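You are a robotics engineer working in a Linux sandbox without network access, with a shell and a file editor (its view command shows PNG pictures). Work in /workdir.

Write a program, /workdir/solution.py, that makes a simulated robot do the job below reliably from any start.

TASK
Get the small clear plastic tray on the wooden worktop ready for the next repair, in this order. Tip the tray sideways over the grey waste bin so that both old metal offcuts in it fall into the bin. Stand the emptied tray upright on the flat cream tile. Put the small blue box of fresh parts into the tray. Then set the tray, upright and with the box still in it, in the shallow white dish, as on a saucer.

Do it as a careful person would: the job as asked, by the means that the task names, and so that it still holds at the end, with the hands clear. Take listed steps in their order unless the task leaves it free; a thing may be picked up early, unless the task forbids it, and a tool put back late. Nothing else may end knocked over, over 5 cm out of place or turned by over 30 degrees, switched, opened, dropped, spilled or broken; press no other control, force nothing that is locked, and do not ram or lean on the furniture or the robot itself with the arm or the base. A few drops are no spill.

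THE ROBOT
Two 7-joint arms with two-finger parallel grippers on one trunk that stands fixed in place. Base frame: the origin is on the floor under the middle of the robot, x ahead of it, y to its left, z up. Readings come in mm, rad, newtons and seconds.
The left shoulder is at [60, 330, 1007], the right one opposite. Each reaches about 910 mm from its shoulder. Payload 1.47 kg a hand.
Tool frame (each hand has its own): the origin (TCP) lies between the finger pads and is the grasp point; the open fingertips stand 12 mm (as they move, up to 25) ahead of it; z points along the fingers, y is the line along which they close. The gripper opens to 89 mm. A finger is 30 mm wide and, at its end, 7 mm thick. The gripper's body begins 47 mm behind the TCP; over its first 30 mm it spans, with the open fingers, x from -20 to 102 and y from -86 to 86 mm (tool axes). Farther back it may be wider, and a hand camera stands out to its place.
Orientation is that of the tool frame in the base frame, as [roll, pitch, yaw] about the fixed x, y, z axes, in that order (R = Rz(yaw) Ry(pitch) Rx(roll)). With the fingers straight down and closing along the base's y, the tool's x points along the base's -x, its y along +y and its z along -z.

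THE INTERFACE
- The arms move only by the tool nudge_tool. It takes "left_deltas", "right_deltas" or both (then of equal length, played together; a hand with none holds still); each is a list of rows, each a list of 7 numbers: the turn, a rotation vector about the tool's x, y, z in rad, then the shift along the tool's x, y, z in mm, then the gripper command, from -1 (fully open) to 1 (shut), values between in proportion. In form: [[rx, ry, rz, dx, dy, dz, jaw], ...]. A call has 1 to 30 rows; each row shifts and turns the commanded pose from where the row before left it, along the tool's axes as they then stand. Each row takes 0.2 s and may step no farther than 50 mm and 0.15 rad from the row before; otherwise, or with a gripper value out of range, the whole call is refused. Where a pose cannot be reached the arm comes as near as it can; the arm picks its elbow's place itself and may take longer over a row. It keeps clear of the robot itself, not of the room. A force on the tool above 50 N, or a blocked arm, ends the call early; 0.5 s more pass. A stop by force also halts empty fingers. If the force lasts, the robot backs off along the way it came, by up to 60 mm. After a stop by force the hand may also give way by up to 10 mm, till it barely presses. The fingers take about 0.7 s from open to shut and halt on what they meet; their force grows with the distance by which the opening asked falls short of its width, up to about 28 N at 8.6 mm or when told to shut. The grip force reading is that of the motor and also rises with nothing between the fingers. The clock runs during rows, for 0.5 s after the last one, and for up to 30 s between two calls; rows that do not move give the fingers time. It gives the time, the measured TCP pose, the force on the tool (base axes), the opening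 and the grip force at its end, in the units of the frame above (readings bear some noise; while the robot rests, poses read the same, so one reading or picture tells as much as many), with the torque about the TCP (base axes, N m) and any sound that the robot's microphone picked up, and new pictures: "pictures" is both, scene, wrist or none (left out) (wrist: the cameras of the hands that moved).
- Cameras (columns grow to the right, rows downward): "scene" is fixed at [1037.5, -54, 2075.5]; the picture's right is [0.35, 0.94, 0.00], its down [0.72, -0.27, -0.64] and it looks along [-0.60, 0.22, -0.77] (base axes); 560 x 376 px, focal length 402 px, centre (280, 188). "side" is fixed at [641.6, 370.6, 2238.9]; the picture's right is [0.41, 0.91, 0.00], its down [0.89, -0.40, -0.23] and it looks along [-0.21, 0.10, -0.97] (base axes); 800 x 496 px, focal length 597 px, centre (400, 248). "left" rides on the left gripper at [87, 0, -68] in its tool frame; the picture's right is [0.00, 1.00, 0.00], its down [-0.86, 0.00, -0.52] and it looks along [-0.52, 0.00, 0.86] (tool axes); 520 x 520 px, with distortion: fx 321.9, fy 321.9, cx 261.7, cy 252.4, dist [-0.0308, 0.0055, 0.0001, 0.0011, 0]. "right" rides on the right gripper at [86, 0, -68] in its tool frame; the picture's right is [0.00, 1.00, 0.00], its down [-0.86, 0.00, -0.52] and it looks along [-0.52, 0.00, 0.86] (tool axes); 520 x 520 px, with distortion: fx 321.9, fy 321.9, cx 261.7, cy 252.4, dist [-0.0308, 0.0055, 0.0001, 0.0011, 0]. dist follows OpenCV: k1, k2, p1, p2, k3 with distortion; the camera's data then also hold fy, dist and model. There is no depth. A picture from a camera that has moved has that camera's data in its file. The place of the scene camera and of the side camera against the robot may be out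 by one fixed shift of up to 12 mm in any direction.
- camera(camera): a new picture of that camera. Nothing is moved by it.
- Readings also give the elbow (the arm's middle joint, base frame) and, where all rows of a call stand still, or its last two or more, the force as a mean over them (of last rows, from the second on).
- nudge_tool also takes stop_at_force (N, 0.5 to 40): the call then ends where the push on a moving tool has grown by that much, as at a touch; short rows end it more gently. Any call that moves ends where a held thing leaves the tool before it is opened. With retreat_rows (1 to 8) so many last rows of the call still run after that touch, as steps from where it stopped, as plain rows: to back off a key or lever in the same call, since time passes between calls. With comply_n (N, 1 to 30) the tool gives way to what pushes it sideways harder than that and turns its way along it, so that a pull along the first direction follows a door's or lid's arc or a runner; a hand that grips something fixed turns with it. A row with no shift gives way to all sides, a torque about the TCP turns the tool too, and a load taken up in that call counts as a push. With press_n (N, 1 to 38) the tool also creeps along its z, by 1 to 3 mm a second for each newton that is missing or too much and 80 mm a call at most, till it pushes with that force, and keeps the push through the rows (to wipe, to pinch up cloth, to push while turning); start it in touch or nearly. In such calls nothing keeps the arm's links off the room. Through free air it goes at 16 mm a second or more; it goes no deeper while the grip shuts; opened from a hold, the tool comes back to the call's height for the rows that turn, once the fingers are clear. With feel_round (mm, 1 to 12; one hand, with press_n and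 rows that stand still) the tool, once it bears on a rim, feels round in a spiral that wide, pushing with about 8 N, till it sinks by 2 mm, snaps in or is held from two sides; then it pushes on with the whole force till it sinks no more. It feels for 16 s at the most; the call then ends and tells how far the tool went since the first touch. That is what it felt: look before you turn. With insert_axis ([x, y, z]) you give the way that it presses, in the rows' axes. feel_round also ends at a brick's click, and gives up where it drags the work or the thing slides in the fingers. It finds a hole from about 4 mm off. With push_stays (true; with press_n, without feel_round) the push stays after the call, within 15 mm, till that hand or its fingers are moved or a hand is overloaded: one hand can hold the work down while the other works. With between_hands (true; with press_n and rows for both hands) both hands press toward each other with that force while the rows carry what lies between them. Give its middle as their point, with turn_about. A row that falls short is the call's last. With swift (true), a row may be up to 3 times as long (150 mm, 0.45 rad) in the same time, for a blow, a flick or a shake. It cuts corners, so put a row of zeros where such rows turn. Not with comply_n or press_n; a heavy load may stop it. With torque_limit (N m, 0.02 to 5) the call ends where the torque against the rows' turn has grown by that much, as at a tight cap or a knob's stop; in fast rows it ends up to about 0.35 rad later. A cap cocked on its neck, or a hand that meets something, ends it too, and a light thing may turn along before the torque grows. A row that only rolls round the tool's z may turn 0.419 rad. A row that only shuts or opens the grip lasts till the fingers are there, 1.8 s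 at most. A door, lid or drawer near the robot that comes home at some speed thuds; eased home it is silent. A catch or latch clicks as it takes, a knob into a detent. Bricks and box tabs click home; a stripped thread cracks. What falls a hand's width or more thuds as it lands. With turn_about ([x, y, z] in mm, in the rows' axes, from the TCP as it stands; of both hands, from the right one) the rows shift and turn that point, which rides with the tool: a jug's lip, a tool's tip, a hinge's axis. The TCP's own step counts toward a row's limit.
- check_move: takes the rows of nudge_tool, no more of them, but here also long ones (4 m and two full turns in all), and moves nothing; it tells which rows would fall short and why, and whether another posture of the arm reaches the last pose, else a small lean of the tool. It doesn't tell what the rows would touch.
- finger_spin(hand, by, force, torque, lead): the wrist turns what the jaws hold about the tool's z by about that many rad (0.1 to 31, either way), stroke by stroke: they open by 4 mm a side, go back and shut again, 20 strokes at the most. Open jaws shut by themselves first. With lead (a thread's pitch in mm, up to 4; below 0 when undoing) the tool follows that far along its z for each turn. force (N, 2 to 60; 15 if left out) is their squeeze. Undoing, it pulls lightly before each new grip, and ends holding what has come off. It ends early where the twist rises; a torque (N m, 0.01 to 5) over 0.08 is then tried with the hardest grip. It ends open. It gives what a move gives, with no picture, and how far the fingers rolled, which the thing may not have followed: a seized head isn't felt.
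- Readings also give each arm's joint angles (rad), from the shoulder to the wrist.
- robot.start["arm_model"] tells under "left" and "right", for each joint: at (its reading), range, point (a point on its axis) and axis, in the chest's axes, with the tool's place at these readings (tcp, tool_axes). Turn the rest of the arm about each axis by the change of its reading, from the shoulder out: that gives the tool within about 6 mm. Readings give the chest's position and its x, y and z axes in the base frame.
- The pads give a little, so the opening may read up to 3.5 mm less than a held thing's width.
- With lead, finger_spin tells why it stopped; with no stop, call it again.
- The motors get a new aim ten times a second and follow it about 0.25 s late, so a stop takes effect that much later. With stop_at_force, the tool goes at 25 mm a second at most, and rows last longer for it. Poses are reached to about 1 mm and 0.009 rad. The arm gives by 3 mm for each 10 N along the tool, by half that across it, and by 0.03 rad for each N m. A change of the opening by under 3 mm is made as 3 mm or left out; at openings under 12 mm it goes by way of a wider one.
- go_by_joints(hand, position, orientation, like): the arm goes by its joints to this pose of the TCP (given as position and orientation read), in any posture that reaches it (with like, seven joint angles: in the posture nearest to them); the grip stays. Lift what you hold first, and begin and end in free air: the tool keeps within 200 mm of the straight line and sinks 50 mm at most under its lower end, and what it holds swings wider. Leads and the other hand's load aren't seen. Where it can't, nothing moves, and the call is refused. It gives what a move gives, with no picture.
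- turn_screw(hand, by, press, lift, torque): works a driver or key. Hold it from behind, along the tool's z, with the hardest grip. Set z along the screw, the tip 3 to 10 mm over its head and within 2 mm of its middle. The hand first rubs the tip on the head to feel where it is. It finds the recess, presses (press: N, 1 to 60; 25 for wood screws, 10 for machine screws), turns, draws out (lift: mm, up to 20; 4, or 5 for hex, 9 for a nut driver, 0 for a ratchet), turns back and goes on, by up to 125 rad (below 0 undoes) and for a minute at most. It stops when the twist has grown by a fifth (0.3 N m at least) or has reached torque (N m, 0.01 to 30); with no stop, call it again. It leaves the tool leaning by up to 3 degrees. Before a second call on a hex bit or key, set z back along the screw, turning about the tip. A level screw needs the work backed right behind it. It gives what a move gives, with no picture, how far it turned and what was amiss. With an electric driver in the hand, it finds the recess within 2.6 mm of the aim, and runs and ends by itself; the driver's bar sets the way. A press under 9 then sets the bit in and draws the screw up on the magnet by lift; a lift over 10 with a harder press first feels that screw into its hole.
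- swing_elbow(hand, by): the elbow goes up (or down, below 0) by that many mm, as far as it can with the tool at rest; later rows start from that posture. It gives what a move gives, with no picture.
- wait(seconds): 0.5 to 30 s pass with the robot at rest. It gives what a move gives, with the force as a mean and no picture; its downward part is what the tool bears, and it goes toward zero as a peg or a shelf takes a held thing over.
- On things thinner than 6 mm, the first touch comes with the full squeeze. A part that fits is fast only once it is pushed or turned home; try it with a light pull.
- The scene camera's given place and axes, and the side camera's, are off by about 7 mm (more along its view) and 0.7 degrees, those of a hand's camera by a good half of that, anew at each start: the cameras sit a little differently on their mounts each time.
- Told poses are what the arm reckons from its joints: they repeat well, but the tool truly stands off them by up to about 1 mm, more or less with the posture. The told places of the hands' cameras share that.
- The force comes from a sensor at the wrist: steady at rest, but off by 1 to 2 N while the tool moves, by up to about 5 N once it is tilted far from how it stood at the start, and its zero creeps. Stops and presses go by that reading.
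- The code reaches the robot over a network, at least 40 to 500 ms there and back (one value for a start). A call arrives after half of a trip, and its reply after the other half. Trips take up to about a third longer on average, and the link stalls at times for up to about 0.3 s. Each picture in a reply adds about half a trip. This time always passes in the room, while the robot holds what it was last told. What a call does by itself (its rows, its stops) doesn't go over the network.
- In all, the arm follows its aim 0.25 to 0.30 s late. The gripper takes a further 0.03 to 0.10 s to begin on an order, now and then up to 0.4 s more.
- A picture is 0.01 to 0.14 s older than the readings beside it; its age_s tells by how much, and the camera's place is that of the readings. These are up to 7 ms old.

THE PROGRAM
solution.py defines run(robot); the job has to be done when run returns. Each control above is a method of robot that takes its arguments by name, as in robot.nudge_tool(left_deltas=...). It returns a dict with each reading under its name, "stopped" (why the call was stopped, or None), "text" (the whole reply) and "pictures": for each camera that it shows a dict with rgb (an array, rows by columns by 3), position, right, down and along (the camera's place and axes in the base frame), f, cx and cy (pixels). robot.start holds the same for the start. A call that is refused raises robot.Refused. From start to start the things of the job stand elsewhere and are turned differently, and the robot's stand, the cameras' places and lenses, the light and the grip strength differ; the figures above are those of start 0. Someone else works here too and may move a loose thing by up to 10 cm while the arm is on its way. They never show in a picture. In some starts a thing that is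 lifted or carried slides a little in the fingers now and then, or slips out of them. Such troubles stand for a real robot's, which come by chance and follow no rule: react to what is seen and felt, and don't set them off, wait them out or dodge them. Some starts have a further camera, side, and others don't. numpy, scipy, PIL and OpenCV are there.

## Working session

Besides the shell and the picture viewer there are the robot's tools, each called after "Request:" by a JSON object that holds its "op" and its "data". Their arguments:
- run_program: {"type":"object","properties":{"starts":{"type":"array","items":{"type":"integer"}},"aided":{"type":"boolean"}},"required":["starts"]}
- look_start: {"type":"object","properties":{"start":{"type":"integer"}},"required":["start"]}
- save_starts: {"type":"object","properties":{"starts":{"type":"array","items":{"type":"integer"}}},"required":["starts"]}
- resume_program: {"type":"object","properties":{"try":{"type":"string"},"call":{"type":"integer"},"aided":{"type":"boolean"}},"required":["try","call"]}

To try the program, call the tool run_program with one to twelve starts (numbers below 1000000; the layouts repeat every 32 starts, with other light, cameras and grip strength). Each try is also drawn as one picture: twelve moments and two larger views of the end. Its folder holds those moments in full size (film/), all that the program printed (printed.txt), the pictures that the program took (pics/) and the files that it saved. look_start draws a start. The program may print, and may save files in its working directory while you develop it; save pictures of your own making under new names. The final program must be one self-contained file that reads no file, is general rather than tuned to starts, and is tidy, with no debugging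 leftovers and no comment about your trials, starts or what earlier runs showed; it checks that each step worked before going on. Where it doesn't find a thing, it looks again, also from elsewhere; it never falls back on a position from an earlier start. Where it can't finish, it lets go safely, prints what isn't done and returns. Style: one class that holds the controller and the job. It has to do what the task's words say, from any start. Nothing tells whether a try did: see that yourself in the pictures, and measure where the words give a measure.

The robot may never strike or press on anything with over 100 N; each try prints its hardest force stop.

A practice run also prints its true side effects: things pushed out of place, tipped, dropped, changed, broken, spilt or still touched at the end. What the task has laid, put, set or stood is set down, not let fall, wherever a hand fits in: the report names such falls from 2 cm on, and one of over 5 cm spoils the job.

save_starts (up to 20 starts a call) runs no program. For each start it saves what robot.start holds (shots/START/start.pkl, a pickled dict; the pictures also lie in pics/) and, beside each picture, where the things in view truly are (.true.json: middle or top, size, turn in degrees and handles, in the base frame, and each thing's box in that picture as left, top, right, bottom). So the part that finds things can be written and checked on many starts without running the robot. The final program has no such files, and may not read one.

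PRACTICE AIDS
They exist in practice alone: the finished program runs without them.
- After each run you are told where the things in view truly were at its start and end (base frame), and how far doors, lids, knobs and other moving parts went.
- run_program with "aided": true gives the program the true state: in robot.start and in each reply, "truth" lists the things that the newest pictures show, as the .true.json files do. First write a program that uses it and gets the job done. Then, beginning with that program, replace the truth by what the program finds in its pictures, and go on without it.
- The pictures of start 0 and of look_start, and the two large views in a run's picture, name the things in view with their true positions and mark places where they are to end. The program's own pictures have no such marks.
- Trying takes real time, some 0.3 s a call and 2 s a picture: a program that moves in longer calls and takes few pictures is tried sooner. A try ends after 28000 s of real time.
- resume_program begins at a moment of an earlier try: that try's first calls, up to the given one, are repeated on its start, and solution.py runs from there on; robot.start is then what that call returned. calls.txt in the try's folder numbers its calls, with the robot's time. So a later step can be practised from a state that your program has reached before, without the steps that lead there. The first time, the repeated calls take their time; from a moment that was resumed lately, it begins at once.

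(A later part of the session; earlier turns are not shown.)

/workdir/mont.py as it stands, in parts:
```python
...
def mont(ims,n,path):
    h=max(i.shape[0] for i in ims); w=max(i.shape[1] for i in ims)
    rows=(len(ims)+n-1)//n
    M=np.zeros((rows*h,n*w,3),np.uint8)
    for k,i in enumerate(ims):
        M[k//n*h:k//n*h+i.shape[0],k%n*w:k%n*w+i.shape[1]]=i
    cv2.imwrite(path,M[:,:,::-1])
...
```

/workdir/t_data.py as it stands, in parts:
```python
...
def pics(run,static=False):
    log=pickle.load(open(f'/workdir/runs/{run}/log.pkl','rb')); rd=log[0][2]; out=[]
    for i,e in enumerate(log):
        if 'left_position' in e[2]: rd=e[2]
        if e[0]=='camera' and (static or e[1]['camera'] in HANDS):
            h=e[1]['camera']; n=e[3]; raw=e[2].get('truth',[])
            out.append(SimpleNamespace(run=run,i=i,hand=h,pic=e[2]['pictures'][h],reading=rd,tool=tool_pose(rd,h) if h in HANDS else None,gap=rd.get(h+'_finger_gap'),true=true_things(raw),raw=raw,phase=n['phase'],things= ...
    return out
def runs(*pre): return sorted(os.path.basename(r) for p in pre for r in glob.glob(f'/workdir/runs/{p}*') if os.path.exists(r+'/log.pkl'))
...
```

```bash
cd /workdir && cat src/30_see.py src/40_steps.py
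```

```text
# ---------------------------------------------------------------------------------- pictures

def make_view(picture):
    """A picture as maps of tint (0 on wood, lower toward blue) and log brightness, with its camera."""
    rgb = cv2.GaussianBlur(np.asarray(picture["rgb"], np.float32), (0, 0), 0.8) + 6
    warmth, light = np.log(rgb[..., 0] / rgb[..., 2]), np.log(rgb.mean(2))
    wooden = (warmth > 0.5) & (warmth < 1.1) & (light > 3.5)
    for _ in range(3):
        wood = np.median(warmth[wooden]) if wooden.sum() > 500 else 0.65
        wooden = (np.abs(warmth - wood) < 0.15) & (light > 3.5)
    wood_light = np.median(light[wooden]) if wooden.sum() > 500 else np.median(light)
    return SimpleNamespace(camera=camera_pose(picture), focal=np.array([picture["f"], picture.get("fy", picture["f"])]),
                           centre=np.array([picture["cx"], picture["cy"]]) - 0.5,
                           dist=picture.get("dist", np.zeros(5)), blockers=[],
                           maps=np.dstack([warmth - wood, light - wood_light]).astype(np.float32))


def project(view, points):
    local = transform(inverse(view.camera), points)
    depth = np.maximum(local[..., 2], 1e-3)
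    x, y = np.clip(local[..., 0] / depth, -2, 2), np.clip(local[..., 1] / depth, -2, 2)
    k1, k2, p1, p2, k3 = view.dist
    square = x * x + y * y
    gain = 1 + square * (k1 + square * (k2 + square * k3))
    bent = np.stack([x * gain + 2 * p1 * x * y + p2 * (square + 2 * x * x),
                     y * gain + 2 * p2 * x * y + p1 * (square + 2 * y * y)], -1)
    return (bent * view.focal + view.centre).astype(np.float32)


def sample(view, points):
    """Tint and brightness where the picture shows these points (rows by columns by 3); NaN outside it."""
    return cv2.remap(view.maps, project(view, points), None, cv2.INTER_LINEAR,
                     borderMode=cv2.BORDER_CONSTANT, borderValue=(np.nan, np.nan))


def ramp(values, zero, one):
    return np.clip((values - zero) / (one - zero), 0, 1)


def plan_view(view, frame, xs, ys, height, blockers=()):
    """The picture laid onto a level plane of the frame; NaN where it shows something else."""
    points = transform(frame, grid(xs, ys, [height])).reshape(len(xs), len(ys), 3)
    maps = sample(view, points)
    maps[hidden(blockers, view.camera[:3, 3], points)] = np.nan
    return maps[..., 0], maps[..., 1]


def correlate(evidence, pattern):
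    return cv2.filter2D(np.nan_to_num(evidence).astype(np.float32), -1, pattern.astype(np.float32),
                        borderType=cv2.BORDER_CONSTANT)


def outline(body, eye, spacing, corner=0.0):
    """Points on the outline of a block as the eye sees it, and outward directions across it."""
    eye = transform(body.back, [eye])[0]
    points, normals = [np.zeros((0, 3))], [np.zeros((0, 3))]
    for axis, first, second in itertools.product(range(3), (-1, 1), (-1, 1)):
        a, b = (axis + 1) % 3, (axis + 2) % 3
        reach = body.half[axis] - corner
        if (first * eye[a] > body.half[a]) == (second * eye[b] > body.half[b]) or (corner and axis == 2):
            continue
        edge = np.zeros((max(int(2 * reach / spacing), 2), 3))
        edge[:, axis] = np.linspace(-reach, reach, len(edge) + 2)[1:-1]
        edge[:, a], edge[:, b] = first * body.half[a], second * body.half[b]
        across = np.cross(np.eye(3)[axis], edge - eye)
        points.append(edge)
        normals.append(across * (np.sign((across * edge).sum(1)) / length(across))[:, None])
    return transform(body.frame, np.concatenate(points)), np.concatenate(normals) @ body.frame[:3, :3].T


def edges(view, points, normals, rate, blockers=()):
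    """Edge points that a view shows, with the rule that rates the step from inside to outside."""
    eye = view.camera[:3, 3]
    shown = np.ones(len(points), bool)
    for offset in (-2, 2):
        shown &= ~hidden([*blockers, *view.blockers], eye, points + offset * normals)
    shown &= ~np.isnan(sample(view, points[None])[0, :, 0])
    pixel = length(points - eye)[:, None] / view.focal[0]
    return SimpleNamespace(view=view, points=points[shown], steps=(normals * pixel)[shown], rate=rate)


def to_warmer(step):
    return np.tanh(step[..., 0] / 0.35)


def to_cooler(step):
    return np.tanh(-step[..., 0] / 0.35)


def to_brighter(step):
    return np.tanh(step[..., 1] / 0.8)


def any_step(step):
    return np.tanh(np.hypot(step[..., 0], step[..., 1]) / 0.3)


def edge_scores(groups, motions, width):
    """How well the edges lie on steps in their pictures after each of the motions."""
    total, count = np.zeros(len(motions)), 0
    for group in groups:
        if len(group.points):
            pixels = np.maximum(1.2, width / length(group.steps))[:, None]
            inner, outer = (sample(group.view, transform(motions, group.points + side * pixels * group.steps))
                            for side in (-1, 1))
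            total += np.nansum(group.rate(outer - inner), 1)
            count += len(group.points)
    return total / max(count, 1)


def fit_edges(model, guess, spans, finest=0.1):
    """The pose near the guess whose model edges fit best, and its score.

    model(pose) gives the edges; spans tells how far to search along and about the pose's own axes.
    """
    spans = np.array(spans, float)
    free = spans > 0
    steps = np.zeros((7 ** free.sum(), 6))
    steps[:, free] = grid(*[np.linspace(-1, 1, 7)] * free.sum())
    while True:
        offsets = steps * spans
        trials = guess @ pose(offsets[:, :3], offsets[:, 3:])
        spacing = spans[:3].max() / 3
        scores = edge_scores(model(guess), trials @ inverse(guess), 0.7 * spacing) - 1e-4 * length(steps)
        guess = trials[scores.argmax()]
        if spacing < finest:
            return guess, scores.max()
        spans *= 0.5


def furniture(bench, names=FURNITURE):
    return [solid(bench, *FURNITURE[name]) for name in names]


def search_bench(views, random):
    """The bench's pose, roughly: where its wood and its blue cabinet explain the colours best."""
    eyes, rays, tints = [], [], []
    for view in views:
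        rows, columns = view.maps.shape[:2]
        pixels = grid(np.linspace(8, columns - 8, 26), np.linspace(8, rows - 8, 20))
        local = np.column_stack([(pixels - view.centre) / view.focal, np.ones(len(pixels))])
        rays.append(local @ view.camera[:3, :3].T)
        eyes.append(np.tile(view.camera[:3, 3], (len(pixels), 1)))
        tints.append(sample(view, (eyes[-1] + 500 * rays[-1])[None])[0, :, 0])
    eyes, rays, tints = (np.concatenate(parts) for parts in (eyes, rays, tints))
    wood, blue = np.nan_to_num(ramp(np.abs(tints), 0.3, 0.15)), np.nan_to_num(ramp(tints, -0.75, -0.9))

    def benches(trials):
        return upright(trials * (1, 1, 0) + WORKTOP_Z * UP, trials[:, 2]) @ pose(-WORK_MIDDLE)

    def scores(trials):
        back = inverse(benches(trials))
        start = transform(back, eyes).astype(np.float32)
        along = (rays @ np.swapaxes(back[:, :3, :3], 1, 2)).astype(np.float32)
        top, shelf, cabinet = (entry(*FURNITURE[name], start, along) for name in ("worktop", "shelf", "cabinet"))
        planks = np.minimum(top, shelf)
        return (planks < cabinet) @ (2.5 * wood - 0.5 - blue) + (cabinet < planks) @ (4 * blue - 0.3 - 0.5 * wood)

    trials = random.uniform((100, -900, -np.pi), (1000, 900, np.pi), (5000, 3))
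    for spread in (80, 50, 30, 20, 12, 8):
        rated = np.concatenate([scores(part) for part in np.array_split(trials, len(trials) // 100)])
        best = trials[np.argsort(-rated)[:int(spread / 2)]]
        trials = np.concatenate([best, random.choice(best, 600) + random.normal(0, spread, (600, 3)) * (1, 1, 0.002)])
    return benches(best[:1])[0]


def fit_bench(views, guess, reach, blockers=()):
    def model(bench):
        groups = []
        for view, name in itertools.product(views, ("worktop", "shelf", "cabinet")):
            body, = furniture(bench, [name])
            others = furniture(bench, {"worktop", "shelf", "cabinet", "handles"} - {name})
            points, normals = outline(body, view.camera[:3, 3], 8 if name == "cabinet" else 20)
            near = transform(inverse(bench), points)[:, 0] < 900
            rate = to_warmer if name == "cabinet" else to_cooler
            groups.append(edges(view, points[near], normals[near], rate, [*others, *blockers]))
        return groups

    middle = pose(WORK_MIDDLE)
    found, score = fit_edges(lambda frame: model(frame @ inverse(middle)), guess @ middle,
                             (reach, reach, 0, 0, 0, reach / 500), 0.4)
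    return found @ inverse(middle), score


def search_bin(views, bench):
    """The bin's pose, roughly: where a dull grey cone stands on the worktop."""
    cell, score = 5, 0
    xs, ys, span = np.arange(-200, 800, cell), np.arange(-200, 700, cell), np.arange(-160, 161, cell)
    radius = np.hypot(*np.meshgrid(span, span))
    for view, share in itertools.product(views, (0, 0.5, 1)):
        tint, light = plan_view(view, bench, xs, ys, share * BIN_HEIGHT, view.blockers)
        grey = ramp(tint, -0.35, -0.5) * ramp(tint, -0.95, -0.8) * ramp(light, 0.6, 0.3)
        beyond = radius - BIN_FOOT - share * (BIN_RIM - BIN_FOOT)
        score = score + correlate(grey - 0.5 * ramp(tint, -0.35, -0.2), (beyond < 0) - 0.6 * (np.abs(beyond - 20) < 20))
    score[(xs < 50) | (xs > 500)] = score[:, (ys < 50) | (ys > 520)] = -np.inf
    i, j = np.unravel_index(score.argmax(), score.shape)
    return bench @ pose((xs[i], ys[j], 0))


def fit_bin(views, guess, reach, blockers=()):
    angles = np.linspace(0, 2 * np.pi, 90, endpoint=False)
    ring = np.column_stack([np.cos(angles), np.sin(angles), 0 * angles])

    def model(frame):
        groups = []
        for view in views:
            eye = view.camera[:3, 3]
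            foot, rim = frame[:3, 3] + BIN_FOOT * ring, frame[:3, 3] + BIN_RIM * ring + BIN_HEIGHT * UP
            facing = ((eye - foot) * (ring - UP * (BIN_RIM - BIN_FOOT) / BIN_HEIGHT)).sum(1) > 0
            groups.append(edges(view, rim, ring, any_step, blockers))
            for i in np.flatnonzero(facing != np.roll(facing, 1)):
                side = np.linspace(foot[i], rim[i], 25)
                groups.append(edges(view, side, np.tile(ring[i], (25, 1)), to_warmer, blockers))
            if facing.any():
                groups.append(edges(view, foot[facing], ring[facing], to_warmer, blockers))
        return groups

    return fit_edges(model, guess, (reach, reach, 0, 0, 0, 0), 0.4)


# ------------------------------------------------------------------------------------- steps

SQUARE = ((0.0,),)
ASKEW = ((0.0,), (-0.2, 0.2), (-0.4, 0.4, -0.6, 0.6, np.pi / 4))
EASY, HARD, HOPELESS = 5.0, 9.0, 30.0
ROUNDS = 16
# How far the dish may be moved and turned to make room for the hand.
DISH_SHIFT = (38, np.radians(22))
TILE_YAWS = np.arange(12) * np.pi / 6
BOX_OFFSETS = (-10, 0, 10)


def seat(name):
    """How high over its own foot a thing bears another."""
    return FLOOR if name in HOLLOW else SIZE[name][2]


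def lies_in(things, name, host):
    """Whether the one thing stands in or on the other."""
    if name not in things or host not in things:
        return False
    x, y, z = (inverse(things[host]) @ things[name])[:3, 3]
    return abs(x) < SIZE[host][0] / 4 and abs(y) < SIZE[host][1] / 4 and abs(z - seat(host)) < 3


def after(things, name, frame):
    """The things as they will stand when this one has gone there, with what it holds."""
    result = {**things, name: frame}
    if name == "tray" and lies_in(things, "box", "tray"):
        result["box"] = frame @ inverse(things["tray"]) @ things["box"]
    return result


def make_step(name, host, places, skews=SQUARE, pour=False):
    """A thing's move to one of several places, (pose, cost) each: on its host, or else in the base frame."""
    places = [place for place in places if place[1] < min(cost for _, cost in places) + HOPELESS / 2]
    least = min(cost for _, cost in places)
    return SimpleNamespace(name=name, host=host, places=[(frame, cost - least) for frame, cost in places],
                           skews=skews, pour=pour, lift=8.0 if name == "dish" else ABOVE)


def spots_of(step, things):
    base = things[step.host] @ pose(seat(step.host) * UP) if step.host else np.eye(4)
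    return [(base @ frame, cost) for frame, cost in step.places]


def tile_step(costs, **details):
    return make_step("tray", "tile", [(upright((0, 0, 0), yaw), cost) for yaw, cost in zip(TILE_YAWS, costs)], **details)


def box_step(costs):
    places = [(upright((x, 0, 0), turn * np.pi / 2), cost + 0.5 * (turn % 2))
              for x, cost in zip(BOX_OFFSETS, costs) for turn in range(4)]
    return make_step("box", "tray", places, ASKEW)


def dish_step():
    places = [(upright((x, y, 0), yaw), abs(x) / 10 + abs(y)) for x, y in ((0, 0), (-5.5, 0), (5.5, 0), (0, -3), (0, 3))
              for yaw in (0, np.pi)]
    return make_step("tray", "dish", places)
```

```bash
cd /workdir && cat src/50_job.py src/55_look.py
```

```text
# ----------------------------------------------------------------------------------- the job

class TrayJob:
    """Drives the robot through the job and keeps what it knows of the bench."""

    def __init__(self, robot):
        self.robot = robot
        self.reading = robot.start
        self.random = np.random.default_rng(0)
        self.arms = {hand: make_arm(robot.start, hand) for hand in HANDS}
        self.jaws = dict.fromkeys(HANDS, -1.0)
        self.bench = None
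        self.things = {}
        self.clutter = []
        self.last_seen = {}
        self.held = None
        self.emptied = self.stood = False
        self.shifted = []

    # ------------------------------------------------------------------------------- moving

    def call(self, control, **arguments):
        reply = getattr(self.robot, control)(**arguments)
        if "left_position" in reply:
            self.reading = reply
        return reply

    def tool(self, hand):
        return tool_pose(self.reading, hand)

    def joints(self, hand):
        return np.array(self.reading[hand + "_joint angles"])

    def gap(self, hand):
        return self.reading[hand + "_finger_gap"]

    def move(self, hand, goals, step=30.0, **options):
        """Goes straight from pose to pose, at most so many mm a row. Tells why it was stopped, if it was."""
        rows = [[*row, self.jaws[hand]] for row in rows_through(self.tool(hand), goals, step).tolist()]
        for first in range(0, len(rows), 30):
            stopped = self.call("nudge_tool", **{hand + "_deltas": rows[first:first + 30]}, **options)["stopped"]
            if stopped:
                return stopped
        return None

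    def settle(self, hand, goal):
        """Moves the short way to the pose and takes up what is left of the arm's lag."""
        for _ in range(3):
            shift, turn = difference(self.tool(hand), goal)
            if length(shift) < 0.8 and length(turn) < 0.012 or self.move(hand, [goal], 20):
                return

    def set_gap(self, hand, gap):
        self.jaws[hand] = float(np.clip(1 - 2 * gap / GAP_OPEN, -1, 1))
        self.call("nudge_tool", **{hand + "_deltas": [[0, 0, 0, 0, 0, 0, self.jaws[hand]]] * 2})

    def go_to_posture(self, hand, goal):
        """Brings the empty hand to a posture by its joints, round all that is in the way."""
        arm = self.arms[hand]
        for _ in range(4):
            if same_posture(arm, self.joints(hand), goal):
                return True
            start = self.joints(hand)
            route = plan_route(arm, self.world(hand, self.things), start, goal, self.gap(hand), self.random)
            try:
                for first, last in zip([start, *route], route) if route else ():
                    parts = int(np.ceil(np.abs((last - first) * (1, 1, 1, 1, 0.7, 0.7, 0.5)).max() / 0.5))
                    for posture in np.linspace(first, last, parts + 1)[1:]:
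                        tool = link_poses(arm, posture[None])[0, 6] @ arm.tool
                        angles = Rotation.from_matrix(tool[:3, :3]).as_euler("xyz")
                        self.call("go_by_joints", hand=hand, position=tool[:3, 3].tolist(),
                                  orientation=angles.tolist(), like=posture.tolist())
            except self.robot.Refused:
                continue
        return same_posture(arm, self.joints(hand), goal)

    def rest(self, hand):
        if not self.go_to_posture(hand, self.arms[hand].rest):
            raise RuntimeError(f"the {hand} arm finds no way back to its rest")

    def back_off(self, hand):
        """Lifts the empty hand out from among the things and draws it back as far as there is room."""
        if self.tool(hand)[2, 3] < WORKTOP_Z + 75:
            self.move(hand, [shifted(self.tool(hand), ABOVE * UP)], 10)
        for back in (110, 60, 20):
            goal = drawn_back(self.tool(hand), back)
            if goal[2, 3] < WORKTOP_Z + 220 and self.can_follow(hand, [goal]):
                self.move(hand, [goal])
                return

    # ----------------------------------------------------------------------------- planning

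    def world(self, hand, things, carried=None, least=10.0):
        """What one arm has to keep clear of: the tall things widely, the low ones narrowly."""
        other = self.arms[OTHER[hand]]
        tall = furniture(self.bench, [name for name in FURNITURE if name != "worktop"]) + [thing_solid("bin", things["bin"])]
        tall += arm_solids(other, other.rest) + [solid(np.eye(4), *part) for part in STAND]
        gone = (carried, "box") if carried == "tray" and lies_in(things, "box", "tray") else (carried,)
        low = furniture(shifted(self.bench, -SKIM * UP), ["worktop"])
        low += [thing_solid(name, shifted(things[name], -SKIM * UP * (name == "tile")))
                for name in SIZE if name in things and name not in gone]
        return SimpleNamespace(tall=tall, low=low + self.clutter, least=least, bench=self.bench)

    def standing(self, hand, grip, width):
        """The one plan that stands where the arm is now."""
        tool = self.tool(hand)
        fields = {"joints": self.joints(hand), "tool": tool, "path": tool[None], "grip": grip, "gap": width,
                  "width": width, "cost": 0.0, "worst": 0.0, "origin": 0}
        return {key: np.array([value]) for key, value in fields.items()}

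    def can_follow(self, hand, goals):
        grip, held = (self.held.grip, self.held.name) if self.held else (np.eye(4), None)
        plans, world = self.standing(hand, grip, self.gap(hand)), self.world(hand, self.things, held, 2.0)
        for goal in goals:
            plans = follow(self.arms[hand], world, plans, goal, held)
        return count(plans) > 0

    def plan_step(self, step, things, least=10.0):
        """The cheapest way for either hand to do the step, with the least cost for each of its places."""
        spots = spots_of(step, things)
        best = SimpleNamespace(step=step, hand=None, cost=HOPELESS, costs=np.full(len(spots), HOPELESS))
        for skews, (hand, arm) in itertools.product(step.skews, self.arms.items()):
            if best.cost < EASY and skews[0]:
                break
            world = self.world(hand, things, step.name, least)
            grips = skewed(grips_for(step.name), skews)
            grips = choose(grips, np.isin(grips["kind"], plan_ends(arm, world, grips, spots)["kind"]))
            reaches = plan_reach(arm, self.world(hand, things, None, least), grips, things[step.name], self.random)
            plans = plan_lift(arm, world, reaches, step)
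            if step.pour:
                plans = cheapest(plan_pour(arm, world, plans, things["bin"], self.random, 600), 20, "origin", 1)
            plans = plan_set_down(arm, world, plans, step, spots, self.random, 200)
            np.minimum.at(best.costs, plans["spot"], plans["cost"])
            if count(plans) and plans["cost"][0] < best.cost:
                best.hand, best.cost, best.reach = hand, plans["cost"][0], choose(reaches, plans["origin"][0])
        return best

    def dish_costs(self, things):
        """What it will cost to bring the tray into the dish from each of its places on the tile."""
        costs = HOPELESS
        for yaw in (0, np.pi):
            tray = things["dish"] @ upright((0, 0, FLOOR + 9), yaw) @ pose((4, 0, 0))
            done = {**things, "tray": tray, "box": tray @ pose((max(BOX_OFFSETS), 0, FLOOR))}
            costs = np.minimum(costs, self.plan_step(tile_step(0 * TILE_YAWS), done).costs)
        return np.minimum(costs, np.roll(costs, len(costs) // 2))

    def free_places(self, name):
        """Poses near a thing at which it would stand on the worktop clear of all else."""
        frame, (x, y, _) = self.things[name], SIZE[name]
        reach, turn = DISH_SHIFT if name == "dish" else (250, np.pi)
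        offsets = self.random.uniform(-1, 1, (400, 3)) * (reach, reach, turn)
        offsets = offsets[length(offsets[:, :2]) < reach]
        frames = upright((offsets + frame[:3, 3]) * (1, 1, 0) + WORKTOP_Z * UP, yaw_of(frame) + offsets[:, 2])
        feet = transform(frames, grid(np.linspace(-x, x, 7) / 2, np.linspace(-y, y, 5) / 2, [8]))
        world = self.world(HANDS[0], self.things, name)
        clear = distance(world.tall + world.low[1:], feet).min(1) > 3 + reach / 20
        return frames[clear & (distance(furniture(self.bench, ["cupboard"]), feet - 200 * UP).max(1) < -10)]

    def plan_shift(self, name, rate):
        """A way to move a thing to a free place where rate(things) is low. Its cost includes that rate."""
        good = []
        for _ in range(4):
            frames = self.free_places(name)[:60]
            places = [(frame, 0) for frame in frames]
            costs = self.plan_step(make_step(name, None, places, skews=ASKEW), self.things).costs if places else []
            for index in np.argsort(costs):
                if costs[index] < HOPELESS and sum(cost < EASY for _, cost in good) < 4:
                    good.append((frames[index], rate(after(self.things, name, frames[index]))))
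            if sum(cost < HARD for _, cost in good) >= 2:
                break
        good = [place for place in good if place[1] < HOPELESS]
        if not good:
            return SimpleNamespace(hand=None, cost=HOPELESS)
        way = self.plan_step(make_step(name, None, good, skews=ASKEW), self.things)
        way.cost += min(cost for _, cost in good)
        return way

    def plan_eased(self, step):
        """The way to do the step or, where that is hard, a way to move its thing to a handier place first."""
        way = self.plan_step(step, self.things)
        for _ in range(3):
            if way.cost > HARD:
                way = min(way, self.plan_step(step, self.things), key=lambda way: way.cost)
        if way.cost > (2 * HARD if self.shifted[-1:] == [step.name] else HARD):
            shift = self.plan_shift(step.name, lambda things: self.plan_step(step, things).cost)
            if shift.cost + 1 < way.cost:
                return shift
        return way if way.hand else self.plan_step(step, self.things, 4.0)

    def plan_next(self):
        """The next thing to move, and how."""
        things = self.things
        if not self.emptied or not self.stood or not (lies_in(things, "tray", "tile") or lies_in(things, "box", "tray")):
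            costs = self.dish_costs(things)
            return self.plan_dish_shift(costs.min(), lambda things: self.dish_costs(things).min()) or self.plan_eased(
                tile_step(costs + 2 * np.abs(np.sin(TILE_YAWS)), pour=not self.emptied))
        if not lies_in(things, "box", "tray"):
            boxed = [{**things, "box": things["tray"] @ pose((x, 0, FLOOR))} for x in BOX_OFFSETS]
            return self.plan_eased(box_step([self.plan_step(dish_step(), things).cost for things in boxed]))
        way = self.plan_eased(dish_step())
        return self.plan_dish_shift(way.cost - EASY, lambda things: self.plan_step(dish_step(), things).cost) or way

    def plan_dish_shift(self, cost, rate):
        """A way to draw the dish a little out of a corner where it is hard to reach, if that helps."""
        if cost > EASY and "dish" not in self.shifted:
            shift = self.plan_shift("dish", rate)
            if shift.cost + 1 < cost:
                return shift
        return None

    def plan_carry(self, step):
        """A way from where the hand stands to do the rest of the step with what it holds, or None."""
        held, arm = self.held, self.arms[self.held.hand]
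        for least, budget in ((10.0, 400), (10.0, 1500), (4.0, 1500)):
            world = self.world(held.hand, self.things, held.name, least)
            plans = self.standing(held.hand, held.grip, held.width)
            if step.pour and not self.emptied:
                plans = cheapest(plan_pour(arm, world, plans, self.things["bin"], self.random, budget), 20)
            plans = plan_set_down(arm, world, plans, step, spots_of(step, self.things), self.random, budget)
            if count(plans):
                return choose(plans, 0)
        return None

    # ------------------------------------------------------------------------------ looking

    def look_around(self):
        """Looks from one place after another until every thing is found."""
        points = transform(self.bench, grid(np.arange(10, 900, 25), np.arange(10, 560, 25), [10]))
        unseen = np.ones(len(points))
        for _ in range(10):
            missing = [name for name in SIZE if name not in self.things]
            if not missing:
                return
            weights, options = np.zeros(len(points)), []
            for name in missing:
                centre, spread = self.last_seen.get(name, (transform(self.bench, [WORK_MIDDLE])[0], 250))
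                weights += unseen / (1 + (length(points - centre) / spread) ** 6)
            for hand, arm in self.arms.items():
                world = self.world(hand, self.things, least=20.0)
                world.low.append(solid(self.bench, (0, 0, 0), (1500, 620, 70)))
                plans = plan_look(arm, world, points, weights * (distance(world.tall, points) > 5), self.random)
                options += [(cost, hand, choose(plans, 0)) for cost in plans["cost"]]
            if options:
                _, hand, plan = min(options, key=lambda option: option[0])
                self.rest(OTHER[hand])
                self.set_gap(hand, GAP_OPEN)
                if self.go_to_posture(hand, plan["joints"]):
                    self.look(hand)
                    unseen[plan["shown"]] *= 0.1
        if any(name not in self.things for name in SIZE):
            raise RuntimeError("not found: " + ", ".join(name for name in SIZE if name not in self.things))

    def forget(self, name, place):
        self.things.pop(name, None)
        self.last_seen[name] = place, 120

    def stands(self, name, planned):
        """Whether the thing is still about where it was when a move was planned."""
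        return name in self.things and near(self.things[name], planned, 15, 0.25)
```

```bash
cd /workdir && cat src/60_run.py dev/base.py dev/aid.py t_data.py t_common.py build.sh d.sh
```

```text
    # ----------------------------------------------------------------------------- handling

    def pick_up(self, way):
        """Aims at the thing, looking twice more on the way, grips it and lifts it."""
        hand, name, reach = way.hand, way.step.name, way.reach
        planned = self.things[name]
        self.rest(OTHER[hand])
        self.set_gap(hand, reach["gap"])
        if not self.go_to_posture(hand, reach["joints"]):
            return
        for _ in range(2):
            self.look(hand)
            if not self.stands(name, planned):
                return
            grasp = self.things[name] @ reach["open"]
            above = shifted(grasp, ABOVE * UP)
            if not self.can_follow(hand, [above, grasp]) or self.move(hand, [above], 20):
                return
        self.settle(hand, above)
        if self.move(hand, [grasp], 5, stop_at_force=6):
            return
        self.set_gap(hand, 0)
        if not -4 < self.gap(hand) - reach["width"] < (22 if name == "box" else 4):
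            self.set_gap(hand, reach["gap"])
            return
        load = inverse(self.things["tray"]) @ self.things["box"] if name == "tray" and lies_in(self.things, "box", name) else None
        self.held = SimpleNamespace(hand=hand, name=name, grip=reach["grip"], load=load, gap=self.gap(hand),
                                    width=max(reach["width"], self.gap(hand)))
        self.carry([shifted(self.tool(hand), 1.5 * way.step.lift * UP)], 12)
        self.look(hand)

    def carry(self, goals, step=42.0, **options):
        """Moves the held thing. Tells whether it got there, still between the fingers."""
        if not self.held:
            return False
        stopped = self.move(self.held.hand, goals, step, **options)
        if self.gap(self.held.hand) < max(self.held.gap - 20, 0.7) or "left the tool" in (stopped or ""):
            self.lose()
        return bool(self.held) and not stopped

    def convey(self, goals):
        """Carries the held thing from pose to pose, with a look at it after each."""
        for goal in goals:
            if not self.carry([goal]):
                return False
            self.look(self.held.hand)
        return bool(self.held)

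    def lose(self):
        """Notes that the thing has left the fingers, and opens them."""
        held, self.held = self.held, None
        for name in (held.name, "box") if held.load is not None else (held.name,):
            self.forget(name, self.tool(held.hand)[:3, 3] * (1, 1, 0) + WORKTOP_Z * UP)
        self.set_gap(held.hand, min(held.width + RELEASE, GAP_OPEN))

    def pour(self, plan):
        """Tips the tray over the bin, rights it, and looks whether it is empty."""
        planned, stages = self.things["bin"], plan["pour"]
        if self.convey(plan["path"][1:3]) and self.stands("bin", planned) and self.carry(stages[1:3], 36):
            if self.carry(stages[3:], 25):
                self.call("wait", seconds=0.5)
                self.look(self.held.hand)
            if self.carry(stages[2::-1]):
                self.look(self.held.hand)
                self.emptied = bool(self.held) and self.tray_is_empty()

    def set_down(self, step, plan):
        """Brings the held thing over its place, looking twice more, lowers it till it bears, and lets go."""
        held, planned = self.held, self.things.get(step.host)
        if not self.convey(plan["path"][1:3]):
            return
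        for last in (False, True):
            if step.host and not self.stands(step.host, planned):
                return
            spot = spots_of(step, self.things)[plan["spot"]][0]
            ends = shifted(spot @ held.grip, np.outer(np.arange(DROPS[-1] + 3), UP))
            world = self.world(held.hand, self.things, held.name)
            drop = np.argmax(np.minimum(room_to_open(world, ends, np.full(len(ends), held.width)), 21))
            above = shifted(ends[0], step.lift * UP)
            if not self.can_follow(held.hand, [above, ends[drop]]) or not (last or self.convey([above])):
                return
        self.settle(held.hand, above)
        if step.lift < 20 or self.carry([shifted(ends[0], 20 * UP)], 5, stop_at_force=5):
            self.carry([ends[drop] if drop > 3 else shifted(ends[0], -4 * UP)], 2, stop_at_force=3)
        if self.held and self.tool(held.hand)[2, 3] > ends[drop, 2, 3] + 7:
            self.carry([above], 10)
        elif self.held:
            if 0 < drop <= 3:
                self.move(held.hand, [ends[drop]])
            self.set_gap(held.hand, min(held.width + RELEASE, GAP_OPEN))
            self.things[held.name], self.held = spot, None
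            if held.load is not None:
                self.things["box"] = spot @ held.load
            self.shifted.append(None if step.host else held.name)

    def finish_step(self, step):
        """Does the rest of the step with the held thing, planning anew after each hitch."""
        for _ in range(6):
            plan = self.held and (step.host is None or step.host in self.things) and self.plan_carry(step)
            if not plan:
                return
            if step.pour and not self.emptied:
                self.pour(plan)
            else:
                self.set_down(step, plan)

    def put_aside(self):
        """Stands the held thing on a free place of the worktop."""
        if self.held:
            name = self.held.name
            self.finish_step(make_step(name, None, [(frame, 0) for frame in self.free_places(name)[:60]]))

    # ------------------------------------------------------------------------------ the whole

    def undone(self):
        boxed = lies_in(self.things, "box", "tray")
        done = {"tip the offcuts into the bin": self.emptied, "stand the tray on the tile": self.stood,
                "put the box into the tray": boxed,
                "set the tray in the dish": boxed and lies_in(self.things, "tray", "dish")}
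        return [part for part in done if not done[part]]

    def work(self):
        self.survey()
        for _ in range(ROUNDS):
            self.look_around()
            if not self.undone():
                return
            way = self.plan_next()
            if not way.hand:
                continue
            self.pick_up(way)
            self.finish_step(way.step)
            self.put_aside()
            if self.held:
                raise RuntimeError(f"no place to set the {self.held.name} down")
            self.back_off(way.hand)
            self.look(way.hand)
            self.stood |= self.emptied and lies_in(self.things, "tray", "tile")

    def run(self):
        try:
            self.work()
            for hand in HANDS:
                self.rest(hand)
        except (RuntimeError, self.robot.Refused) as trouble:
            print("Stopped:", trouble)
        print("Not done: " + "; ".join(self.undone()) if self.undone() else "The job is done.")


def run(robot):
    TrayJob(robot).run()

# ======== dev layer
import pickle, time
NAMES={'screw tray':'tray','waste bin':'bin','ceramic soldering tile':'tile','motors box':'box','parts dish':'dish'}
def truth_poses(things):
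    out={}
    for t in things:
        if t['name'] in NAMES and 'tilt' in t and 'centre' in t and (t['name']!='motors box' or sorted(t['size'])==[34,46,48]):
            n=NAMES[t['name']]; h=270 if n=='bin' else SIZE[n][2]
            out[n]=upright((*t['centre'][:2],t['centre'][2]-h/2),0 if n=='bin' else np.radians(t['yaw']+(90 if n in('tray','box') else 0)))
    return out
def short(T): return f"{np.round(T[:3,3],1).tolist()} y{np.degrees(yaw_of(T)):.0f}"
def desc(w):
    if not w.hand: return 'none'
    r=w.reach; sk=np.degrees(wrap(yaw_of(r['open']),np.pi/2)); return f"{w.step.name}->{w.step.host} {w.hand[0]} w{r['width']:2.0f} l{np.degrees(np.arcsin(r['grip'][2,0])):3.0f} s{sk:3.0f} c{w.cost:4.1f}"
class Dev(TrayJob):
    verbose=False
    def __init__(self,robot):
        super().__init__(robot); self.log=[('start',{},robot.start,None)]; self.note=None; self.phase='survey'; self.out=open('dev.txt','w')
    def say(self,*a): print(f'[{len(self.log)-1}]',*a,file=self.out,flush=True)
    def call(self,control,**k):
        try: r=super().call(control,**k)
        except self.robot.Refused as e:
            self.say('REFUSED',control,e); raise
        h=self.held
        self.log.append((control,k,r,dict(phase=self.phase,things=dict(self.things),bench=self.bench,emptied=self.emptied,held=dict(vars(h)) if h else None)))
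        if h and 'truth' in r and control!='camera':
            c=[t['centre'] for t in r['truth'] if NAMES.get(t['name'])==h.name and 'tilt' in t and 'centre' in t and (h.name!='box' or sorted(t['size'])==[34,46,48])]
            if c:
                c=transform(inverse(self.tool(h.hand)),c)[0]
                if hasattr(h,'c') and length(c-h.c)>2.5: self.say('  SLID',h.name,(c-h.c).round(1),'in thing',(h.grip[:3,:3]@(c-h.c)).round(1),f"t{r['time_s']} since grip {r['time_s']-h.t0:.1f} z{self.tool(h.hand)[2,3]:.0f} n{len(k.get(h.hand+'_deltas',[]))}")
                if not hasattr(h,'c'): h.t0=r['time_s']
                h.c=c
        h=k.get('hand') or ('left' if 'left_deltas' in k else 'right')
        snd=[l for l in r['text'].split('\n') if 'sound' in l.lower() or 'heard' in l.lower()]
        if (self.verbose or r.get('stopped') or snd) and control!='camera':
            n=len(k.get(h+'_deltas',[]))
            self.say(f"  {control[:5]} {h[0]} n{n} t{r.get('time_s')} p{r.get(h+'_position')} gap {r.get(h+'_finger_gap')} gf {r.get(h+'_gripper_force')} F{r.get(h+'_ft_force')}", (r['stopped'] or '')[:110], *snd)
        return r
    def save(self): pickle.dump(self.log,open('log.pkl','wb'))
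    def plan_next(self):
        t=time.process_time(); w=super().plan_next(); self.say('PLAN',desc(w),f'{time.process_time()-t:.0f}s'); return w
    def plan_dish_shift(self,cost,rate):
        w=super().plan_dish_shift(cost,rate); self.say(f'dish cost {cost:.1f}',w and desc(w)); return w
    def plan_carry(self,step):
        p=super().plan_carry(step)
        if p is None: self.say('NO CARRY')
        elif 'pour' in p:
            t=p['pour'][-1]@inverse(self.held.grip); self.say(f"  pour c{p['cost']:.1f} tray at",((t@pose((0,0,9)))[:3,3]-self.things['bin'][:3,3]-270*UP).round(),'down in tray',(-t[2,:3]).round(2),'tool z',p['pour'][-1][:3,2].round(2))
        return p
    def lose(self): self.say('LOST',self.held.name); super().lose()
def _wrap(name):
    def f(self,*a,**k):
        old,self.phase=self.phase,name
        if name!='look_around': self.say(name)
        try: return getattr(TrayJob,name)(self,*a,**k)
        finally: self.phase=old if name=='put_aside' else 'after'
    return f
for _n in ('pick_up','pour','set_down','look_around'): setattr(Dev,_n,_wrap(_n))
def go(cls,robot):
    j=cls(robot)
    try: j.run()
    finally: j.say('END',j.undone(),j.reading['time_s']); j.save()
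class Aid(Dev):
    def survey(self):
        st=self.robot.start; views=[make_view(st['pictures'][c]) for c in st['pictures'] if c!='right']
        b=search_bench(views,self.random); b,_=fit_bench(views,b,40)
        a=0 if abs(yaw_of(b))<0.3 else -np.pi/4
        c=transform(upright((0,0,0),-a)@b,[[581,117,0]])[0][:2]-[581,117]; base=np.array([230,230] if a==0 else [182,233])
        c=base+50*np.round((c-base)/50)
        self.bench=upright((0,0,895),a)@pose((*c,0))
        self.things={'bin':truth_poses(st['truth'])['bin']}; self.all={}; self.prev={}
        self.clutter=[solid(upright(t['centre'],np.radians(t['yaw'])),-np.array(t['size'])/2,np.array(t['size'])/2) for t in st['truth'] if t['name'] in('kitchen scale','masking tape')]
    def look(self,hand):
        if self.phase in('look_around','after'): self.call('camera',camera='scene')
        self.raw=raw=[t for t in self.call('camera',camera=hand)['truth'] if t['name']!='motors box' or sorted(t['size'])==[34,46,48]]; tr=truth_poses(raw); held=self.held
        tilt={NAMES[t['name']]:t['tilt'] for t in raw if t['name'] in NAMES and 'centre' in t}
        for n,f in tr.items():
            if held and (n==held.name or n=='box' and held.load is not None): continue
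            if n in self.things:
                per=np.pi/2 if n=='box' else np.pi
                if n not in('box','bin'): f=upright(f[:3,3],yaw_of(self.things[n])+wrap(yaw_of(f)-yaw_of(self.things[n]),per))
                if not near(f,self.things[n],4,0.06): self.say('MOVED',n,short(self.things[n]),'->',short(f))
            if tilt[n]>2: self.say('TILT',n,tilt[n],short(f))
            self.things[n]=f
        if held:
            n=held.name; guess=self.tool(hand)@inverse(held.grip); c=[t['centre'] for t in raw if NAMES.get(t['name'])==n and 'centre' in t]
            if not c: self.say('held not seen'); self.lose(); return
            d=c[0]-(guess@pose((0,0,SIZE[n][2]/2)))[:3,3]; dy=wrap(yaw_of(tr[n])-yaw_of(guess),np.pi)
            self.say('  held',n,'d',(self.tool(hand)[:3,:3].T@d).round(1),f'dyaw {np.degrees(dy):.0f} tilt {tilt[n]} vs {np.degrees(lean_of(guess)):.0f} gap {self.gap(hand)}')
            if length(d)>30: self.lose(); return
            if lean_of(guess)<0.3: held.grip=inverse(turned(shifted(guess,d),dy*UP))@self.tool(hand)
    def tray_is_empty(self):
        c=(self.tool(self.held.hand)@inverse(self.held.grip))[:3,3]
        raw=self.raw+self.call('camera',camera='scene')['truth']
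        return not [t for t in raw if 'offcut' in t['name'] and length(t['centre']-c)<60]
def run(robot): go(Aid,robot)
from t_common import *
import glob,os
np.set_printoptions(suppress=True,linewidth=200,precision=2)
def true_things(raw):
    out={}
    for t in raw:
        if t['name'] in NAMES and 'centre' in t and 'tilt' in t and (t['name']!='motors box' or sorted(t['size'])==[34,46,48]):
            n=NAMES[t['name']]; h=270 if n=='bin' else SIZE[n][2]
            out[n]=SimpleNamespace(frame=upright((*t['centre'][:2],t['centre'][2]-h/2),0 if n=='bin' else np.radians(t['yaw']+(90 if n in('tray','box') else 0))),tilt=t['tilt'],centre=np.array(t['centre']))
    return out
def pics(run,static=False):
    log=pickle.load(open(f'/workdir/runs/{run}/log.pkl','rb')); rd=log[0][2]; out=[]
    for i,e in enumerate(log):
        if 'left_position' in e[2]: rd=e[2]
        if e[0]=='camera' and (static or e[1]['camera'] in HANDS):
            h=e[1]['camera']; n=e[3]; raw=e[2].get('truth',[])
            out.append(SimpleNamespace(run=run,i=i,hand=h,pic=e[2]['pictures'][h],reading=rd,tool=tool_pose(rd,h) if h in HANDS else None,gap=rd.get(h+'_finger_gap'),true=true_things(raw),raw=raw,phase=n['phase'],things=n['things'],held=n['held'] and SimpleNamespace(**n['held']),bench=n['bench'],emptied=n['emptied'],start=log[0][2]))
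    return out
def runs(*pre): return sorted(os.path.basename(r) for p in pre for r in glob.glob(f'/workdir/runs/{p}*') if os.path.exists(r+'/log.pkl'))
def crop(p,centre,r=110,k=2):
    v=make_view(p.pic); c=project(v,[centre])[0]
    M=np.array([[k,0,k*(r-c[0])],[0,k,k*(r-c[1])]],float)
    return cv2.warpAffine(p.pic['rgb'],M,(2*r*k,2*r*k),flags=cv2.INTER_CUBIC),M
import pickle,json,time,sys
from lib import *
NAMES={'screw tray':'tray','waste bin':'bin','ceramic soldering tile':'tile','motors box':'box','parts dish':'dish'}
def truth_poses(things):
    out={}
    for t in things:
        if t['name'] in NAMES and 'centre' in t:
            n=NAMES[t['name']]; out[n]=upright((*t['centre'][:2],t['foot_top_z'][0]),np.radians(t['yaw']+(90 if n in('tray','box') else 0)))
    return out
def true_bench(s):
    b=pickle.load(open('/workdir/bench_est.pkl','rb'))[s%32,'side']; a=0 if s%32 in (0,4) else -np.pi/4
    c=transform(upright((0,0,0),-a)@b,[[581,117,0]])[0][:2]-[581,117]; base=np.array([230,230] if a==0 else [182,233])
    c=base+50*np.round((c-base)/50)
    return upright((0,0,895),a)@pose((*c,0))
def load(s):
    d=pickle.load(open(f'/workdir/shots/{s}/start.pkl','rb'))
    return d,truth_poses(json.load(open(f'/workdir/shots/{s}/pics/000_scene.true.json'))['things']),true_bench(s)
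cd /workdir; cat src/[0-9]*.py > lib.py
if [ -n "$1" ]; then cat lib.py dev/base.py dev/$1.py > solution.py; fi
# dev log without the quiet lines
for r in "$@"; do echo "== $r"; grep -vE 'the force on the tool changed|\] (pick_up|pour|set_down)$|dish cost .* None$|held (tray|box|dish) d \[ *-?[012]\.[0-9]* +-?[012]\.[0-9]* +-?[012]\.[0-9]* *\]|  pour c' runs/$r/dev.txt | sed -E 's/ p\[.*F\[[^]]*\]//' | cut -c1-200 | uniq; done
```

```bash
cd /workdir && cat mont.py t_m.py t_bench.py && sh build.sh && python -c "
from t_data import *
print(runs('0'))
import collections
c=collections.Counter()
for r in runs('009','012','013'):
    for p in pics(r): c[p.phase,p.held.name if p.held else None]+=1
print(c)
p=pics(runs('013')[0])[3]; print(p.raw[:3]); print({k:v for k,v in p.pic.items() if k!='rgb'})
"
```

```text
import pickle,os,numpy as np,cv2,sys
def mont(ims,n,path):
    h=max(i.shape[0] for i in ims); w=max(i.shape[1] for i in ims)
    rows=(len(ims)+n-1)//n
    M=np.zeros((rows*h,n*w,3),np.uint8)
    for k,i in enumerate(ims):
        M[k//n*h:k//n*h+i.shape[0],k%n*w:k%n*w+i.shape[1]]=i
    cv2.imwrite(path,M[:,:,::-1])
if __name__=='__main__':
  for cam in ['scene','side','left']:
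    ims=[]
    for s in range(12):
        d=pickle.load(open(f'shots/{s}/start.pkl','rb'))
        i=d['pictures'][cam]['rgb'].copy()
        cv2.putText(i,str(s),(5,25),0,1,(255,0,0),2)
        ims.append(i)
    mont(ims,3 if cam!='left' else 4,f'view/m_{cam}.png')
import pickle,sys,cv2
from mont import mont
log=pickle.load(open(sys.argv[1]+'/log.pkl','rb'))
ims=[]
for i,e in enumerate(log):
    if i==0: continue
    for c,p in e[2].get('pictures',{}).items():
        im=p['rgb'].copy(); cv2.putText(im,f'{i} {e[3] if len(e)>3 and e[3] else ""}',(5,25),0,0.8,(255,0,0),2); ims.append(cv2.resize(im,(400,400)) if im.shape[0]==520 else cv2.resize(im,(400,int(400*im.shape[0]/im.shape[1]))))
a=int(sys.argv[2]) if len(sys.argv)>2 else 0; b=int(sys.argv[3]) if len(sys.argv)>3 else a+20
print(len(ims)); mont(ims[a:b],5,'view/m.png')
import pickle,json,time,sys
from lib import *
np.set_printoptions(precision=0,suppress=True,linewidth=170)
out={}
for s in list(range(31))+list(range(32,40)):
    d=pickle.load(open(f'shots/{s}/start.pkl','rb')); th={t['name']:t for t in json.load(open(f'shots/{s}/pics/000_scene.true.json'))['things'] if 'centre' in t}
    line=f'{s:2d}'
    for cam in (('scene','left'),('side','scene','left')):
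        t=time.time(); V=[make_view(d['pictures'][c]) for c in cam]
        b0=search_bench(V,np.random.default_rng(s)); b,sc=fit_bench(V,b0,40)
        n0=search_bin(V,b); n,sn=fit_bin(V,n0,40,furniture(b,['shelf','cabinet']))
        a=0 if s%32 in (0,4) else -np.pi/4
        c=transform(upright((0,0,0),-a)@b,[[581,117,0]])[0][:2]-[581,117]
        c0=transform(upright((0,0,0),-a)@b0,[[581,117,0]])[0][:2]-[581,117]
        line+=f' | {c0} {c} {np.degrees(yaw_of(b)):5.1f} {sc:.2f} bin {(n[:2,3]-th["waste bin"]["centre"][:2]).round()} {sn:.2f} {time.time()-t:.1f}s'
        out[s,cam[0]]=b
    print(line,flush=True)
pickle.dump(out,open('bench_est.pkl','wb'))
['003_start3', '004_start3', '005_start3', '006_start3', '007_start3', '008_start25', '009_start0', '009_start3', '012_start1', '012_start2', '012_start4', '012_start5', '012_start6', '012_start8', '013_start0', '013_start10', '013_start11', '013_start12', '013_start13', '013_start2', '013_start5', '013_start6', '013_start7', '013_start9']
Counter({('pick_up', None): 122, ('set_down', 'tray'): 90, ('pour', 'tray'): 65, ('after', None): 60, ('set_down', 'box'): 44, ('pick_up', 'tray'): 38, ('look_around', None): 18, ('pick_up', 'box'): 17, ('set_down', 'dish'): 13, ('pick_up', 'dish'): 5})
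[{'name': 'screw tray', 'centre': [559.0, 433.0, 904.0], 'size': [60.0, 85.0, 18.0], 'yaw': 21.0, 'tilt': 0, 'foot_top_z': [895.0, 913.0]}, {'name': 'waste bin', 'centre': [336.0, 547.0, 1030.0], 'size': [240.0, 240.0, 270.0], 'yaw': 87.0, 'tilt': 0, 'foot_top_z': [895.0, 1165.0]}, {'name': 'ceramic soldering tile', 'centre': [717.0, 443.0, 901.0], 'size': [100.0, 76.0, 12.0], 'yaw': 22.0, 'tilt': 0, 'foot_top_z': [895.0, 907.0]}]
{'position': array([ 723.6,  592.2, 1049.3]), 'right': array([1.  , 0.01, 0.  ]), 'down': array([ 0.01, -0.99, -0.15]), 'along': array([-0.  ,  0.15, -0.99]), 'f': 321.9, 'cx': 261.7, 'cy': 252.4, 'fy': 321.9, 'dist': array([-0.03,  0.01,  0.  ,  0.  ,  0.  ]), 'model': 'radial', 'age_s': 0.034}
```

```bash
cd /workdir && python -c "
from t_data import *
from mont import mont
ims=[]
for r in runs('013')[:6]:
    st=pics(r)[0].start
    ims+= [st['pictures']['left']['rgb'],st['pictures']['right']['rgb']]
mont(ims,4,'view/m.png')
"
```

```text
(no output)
```

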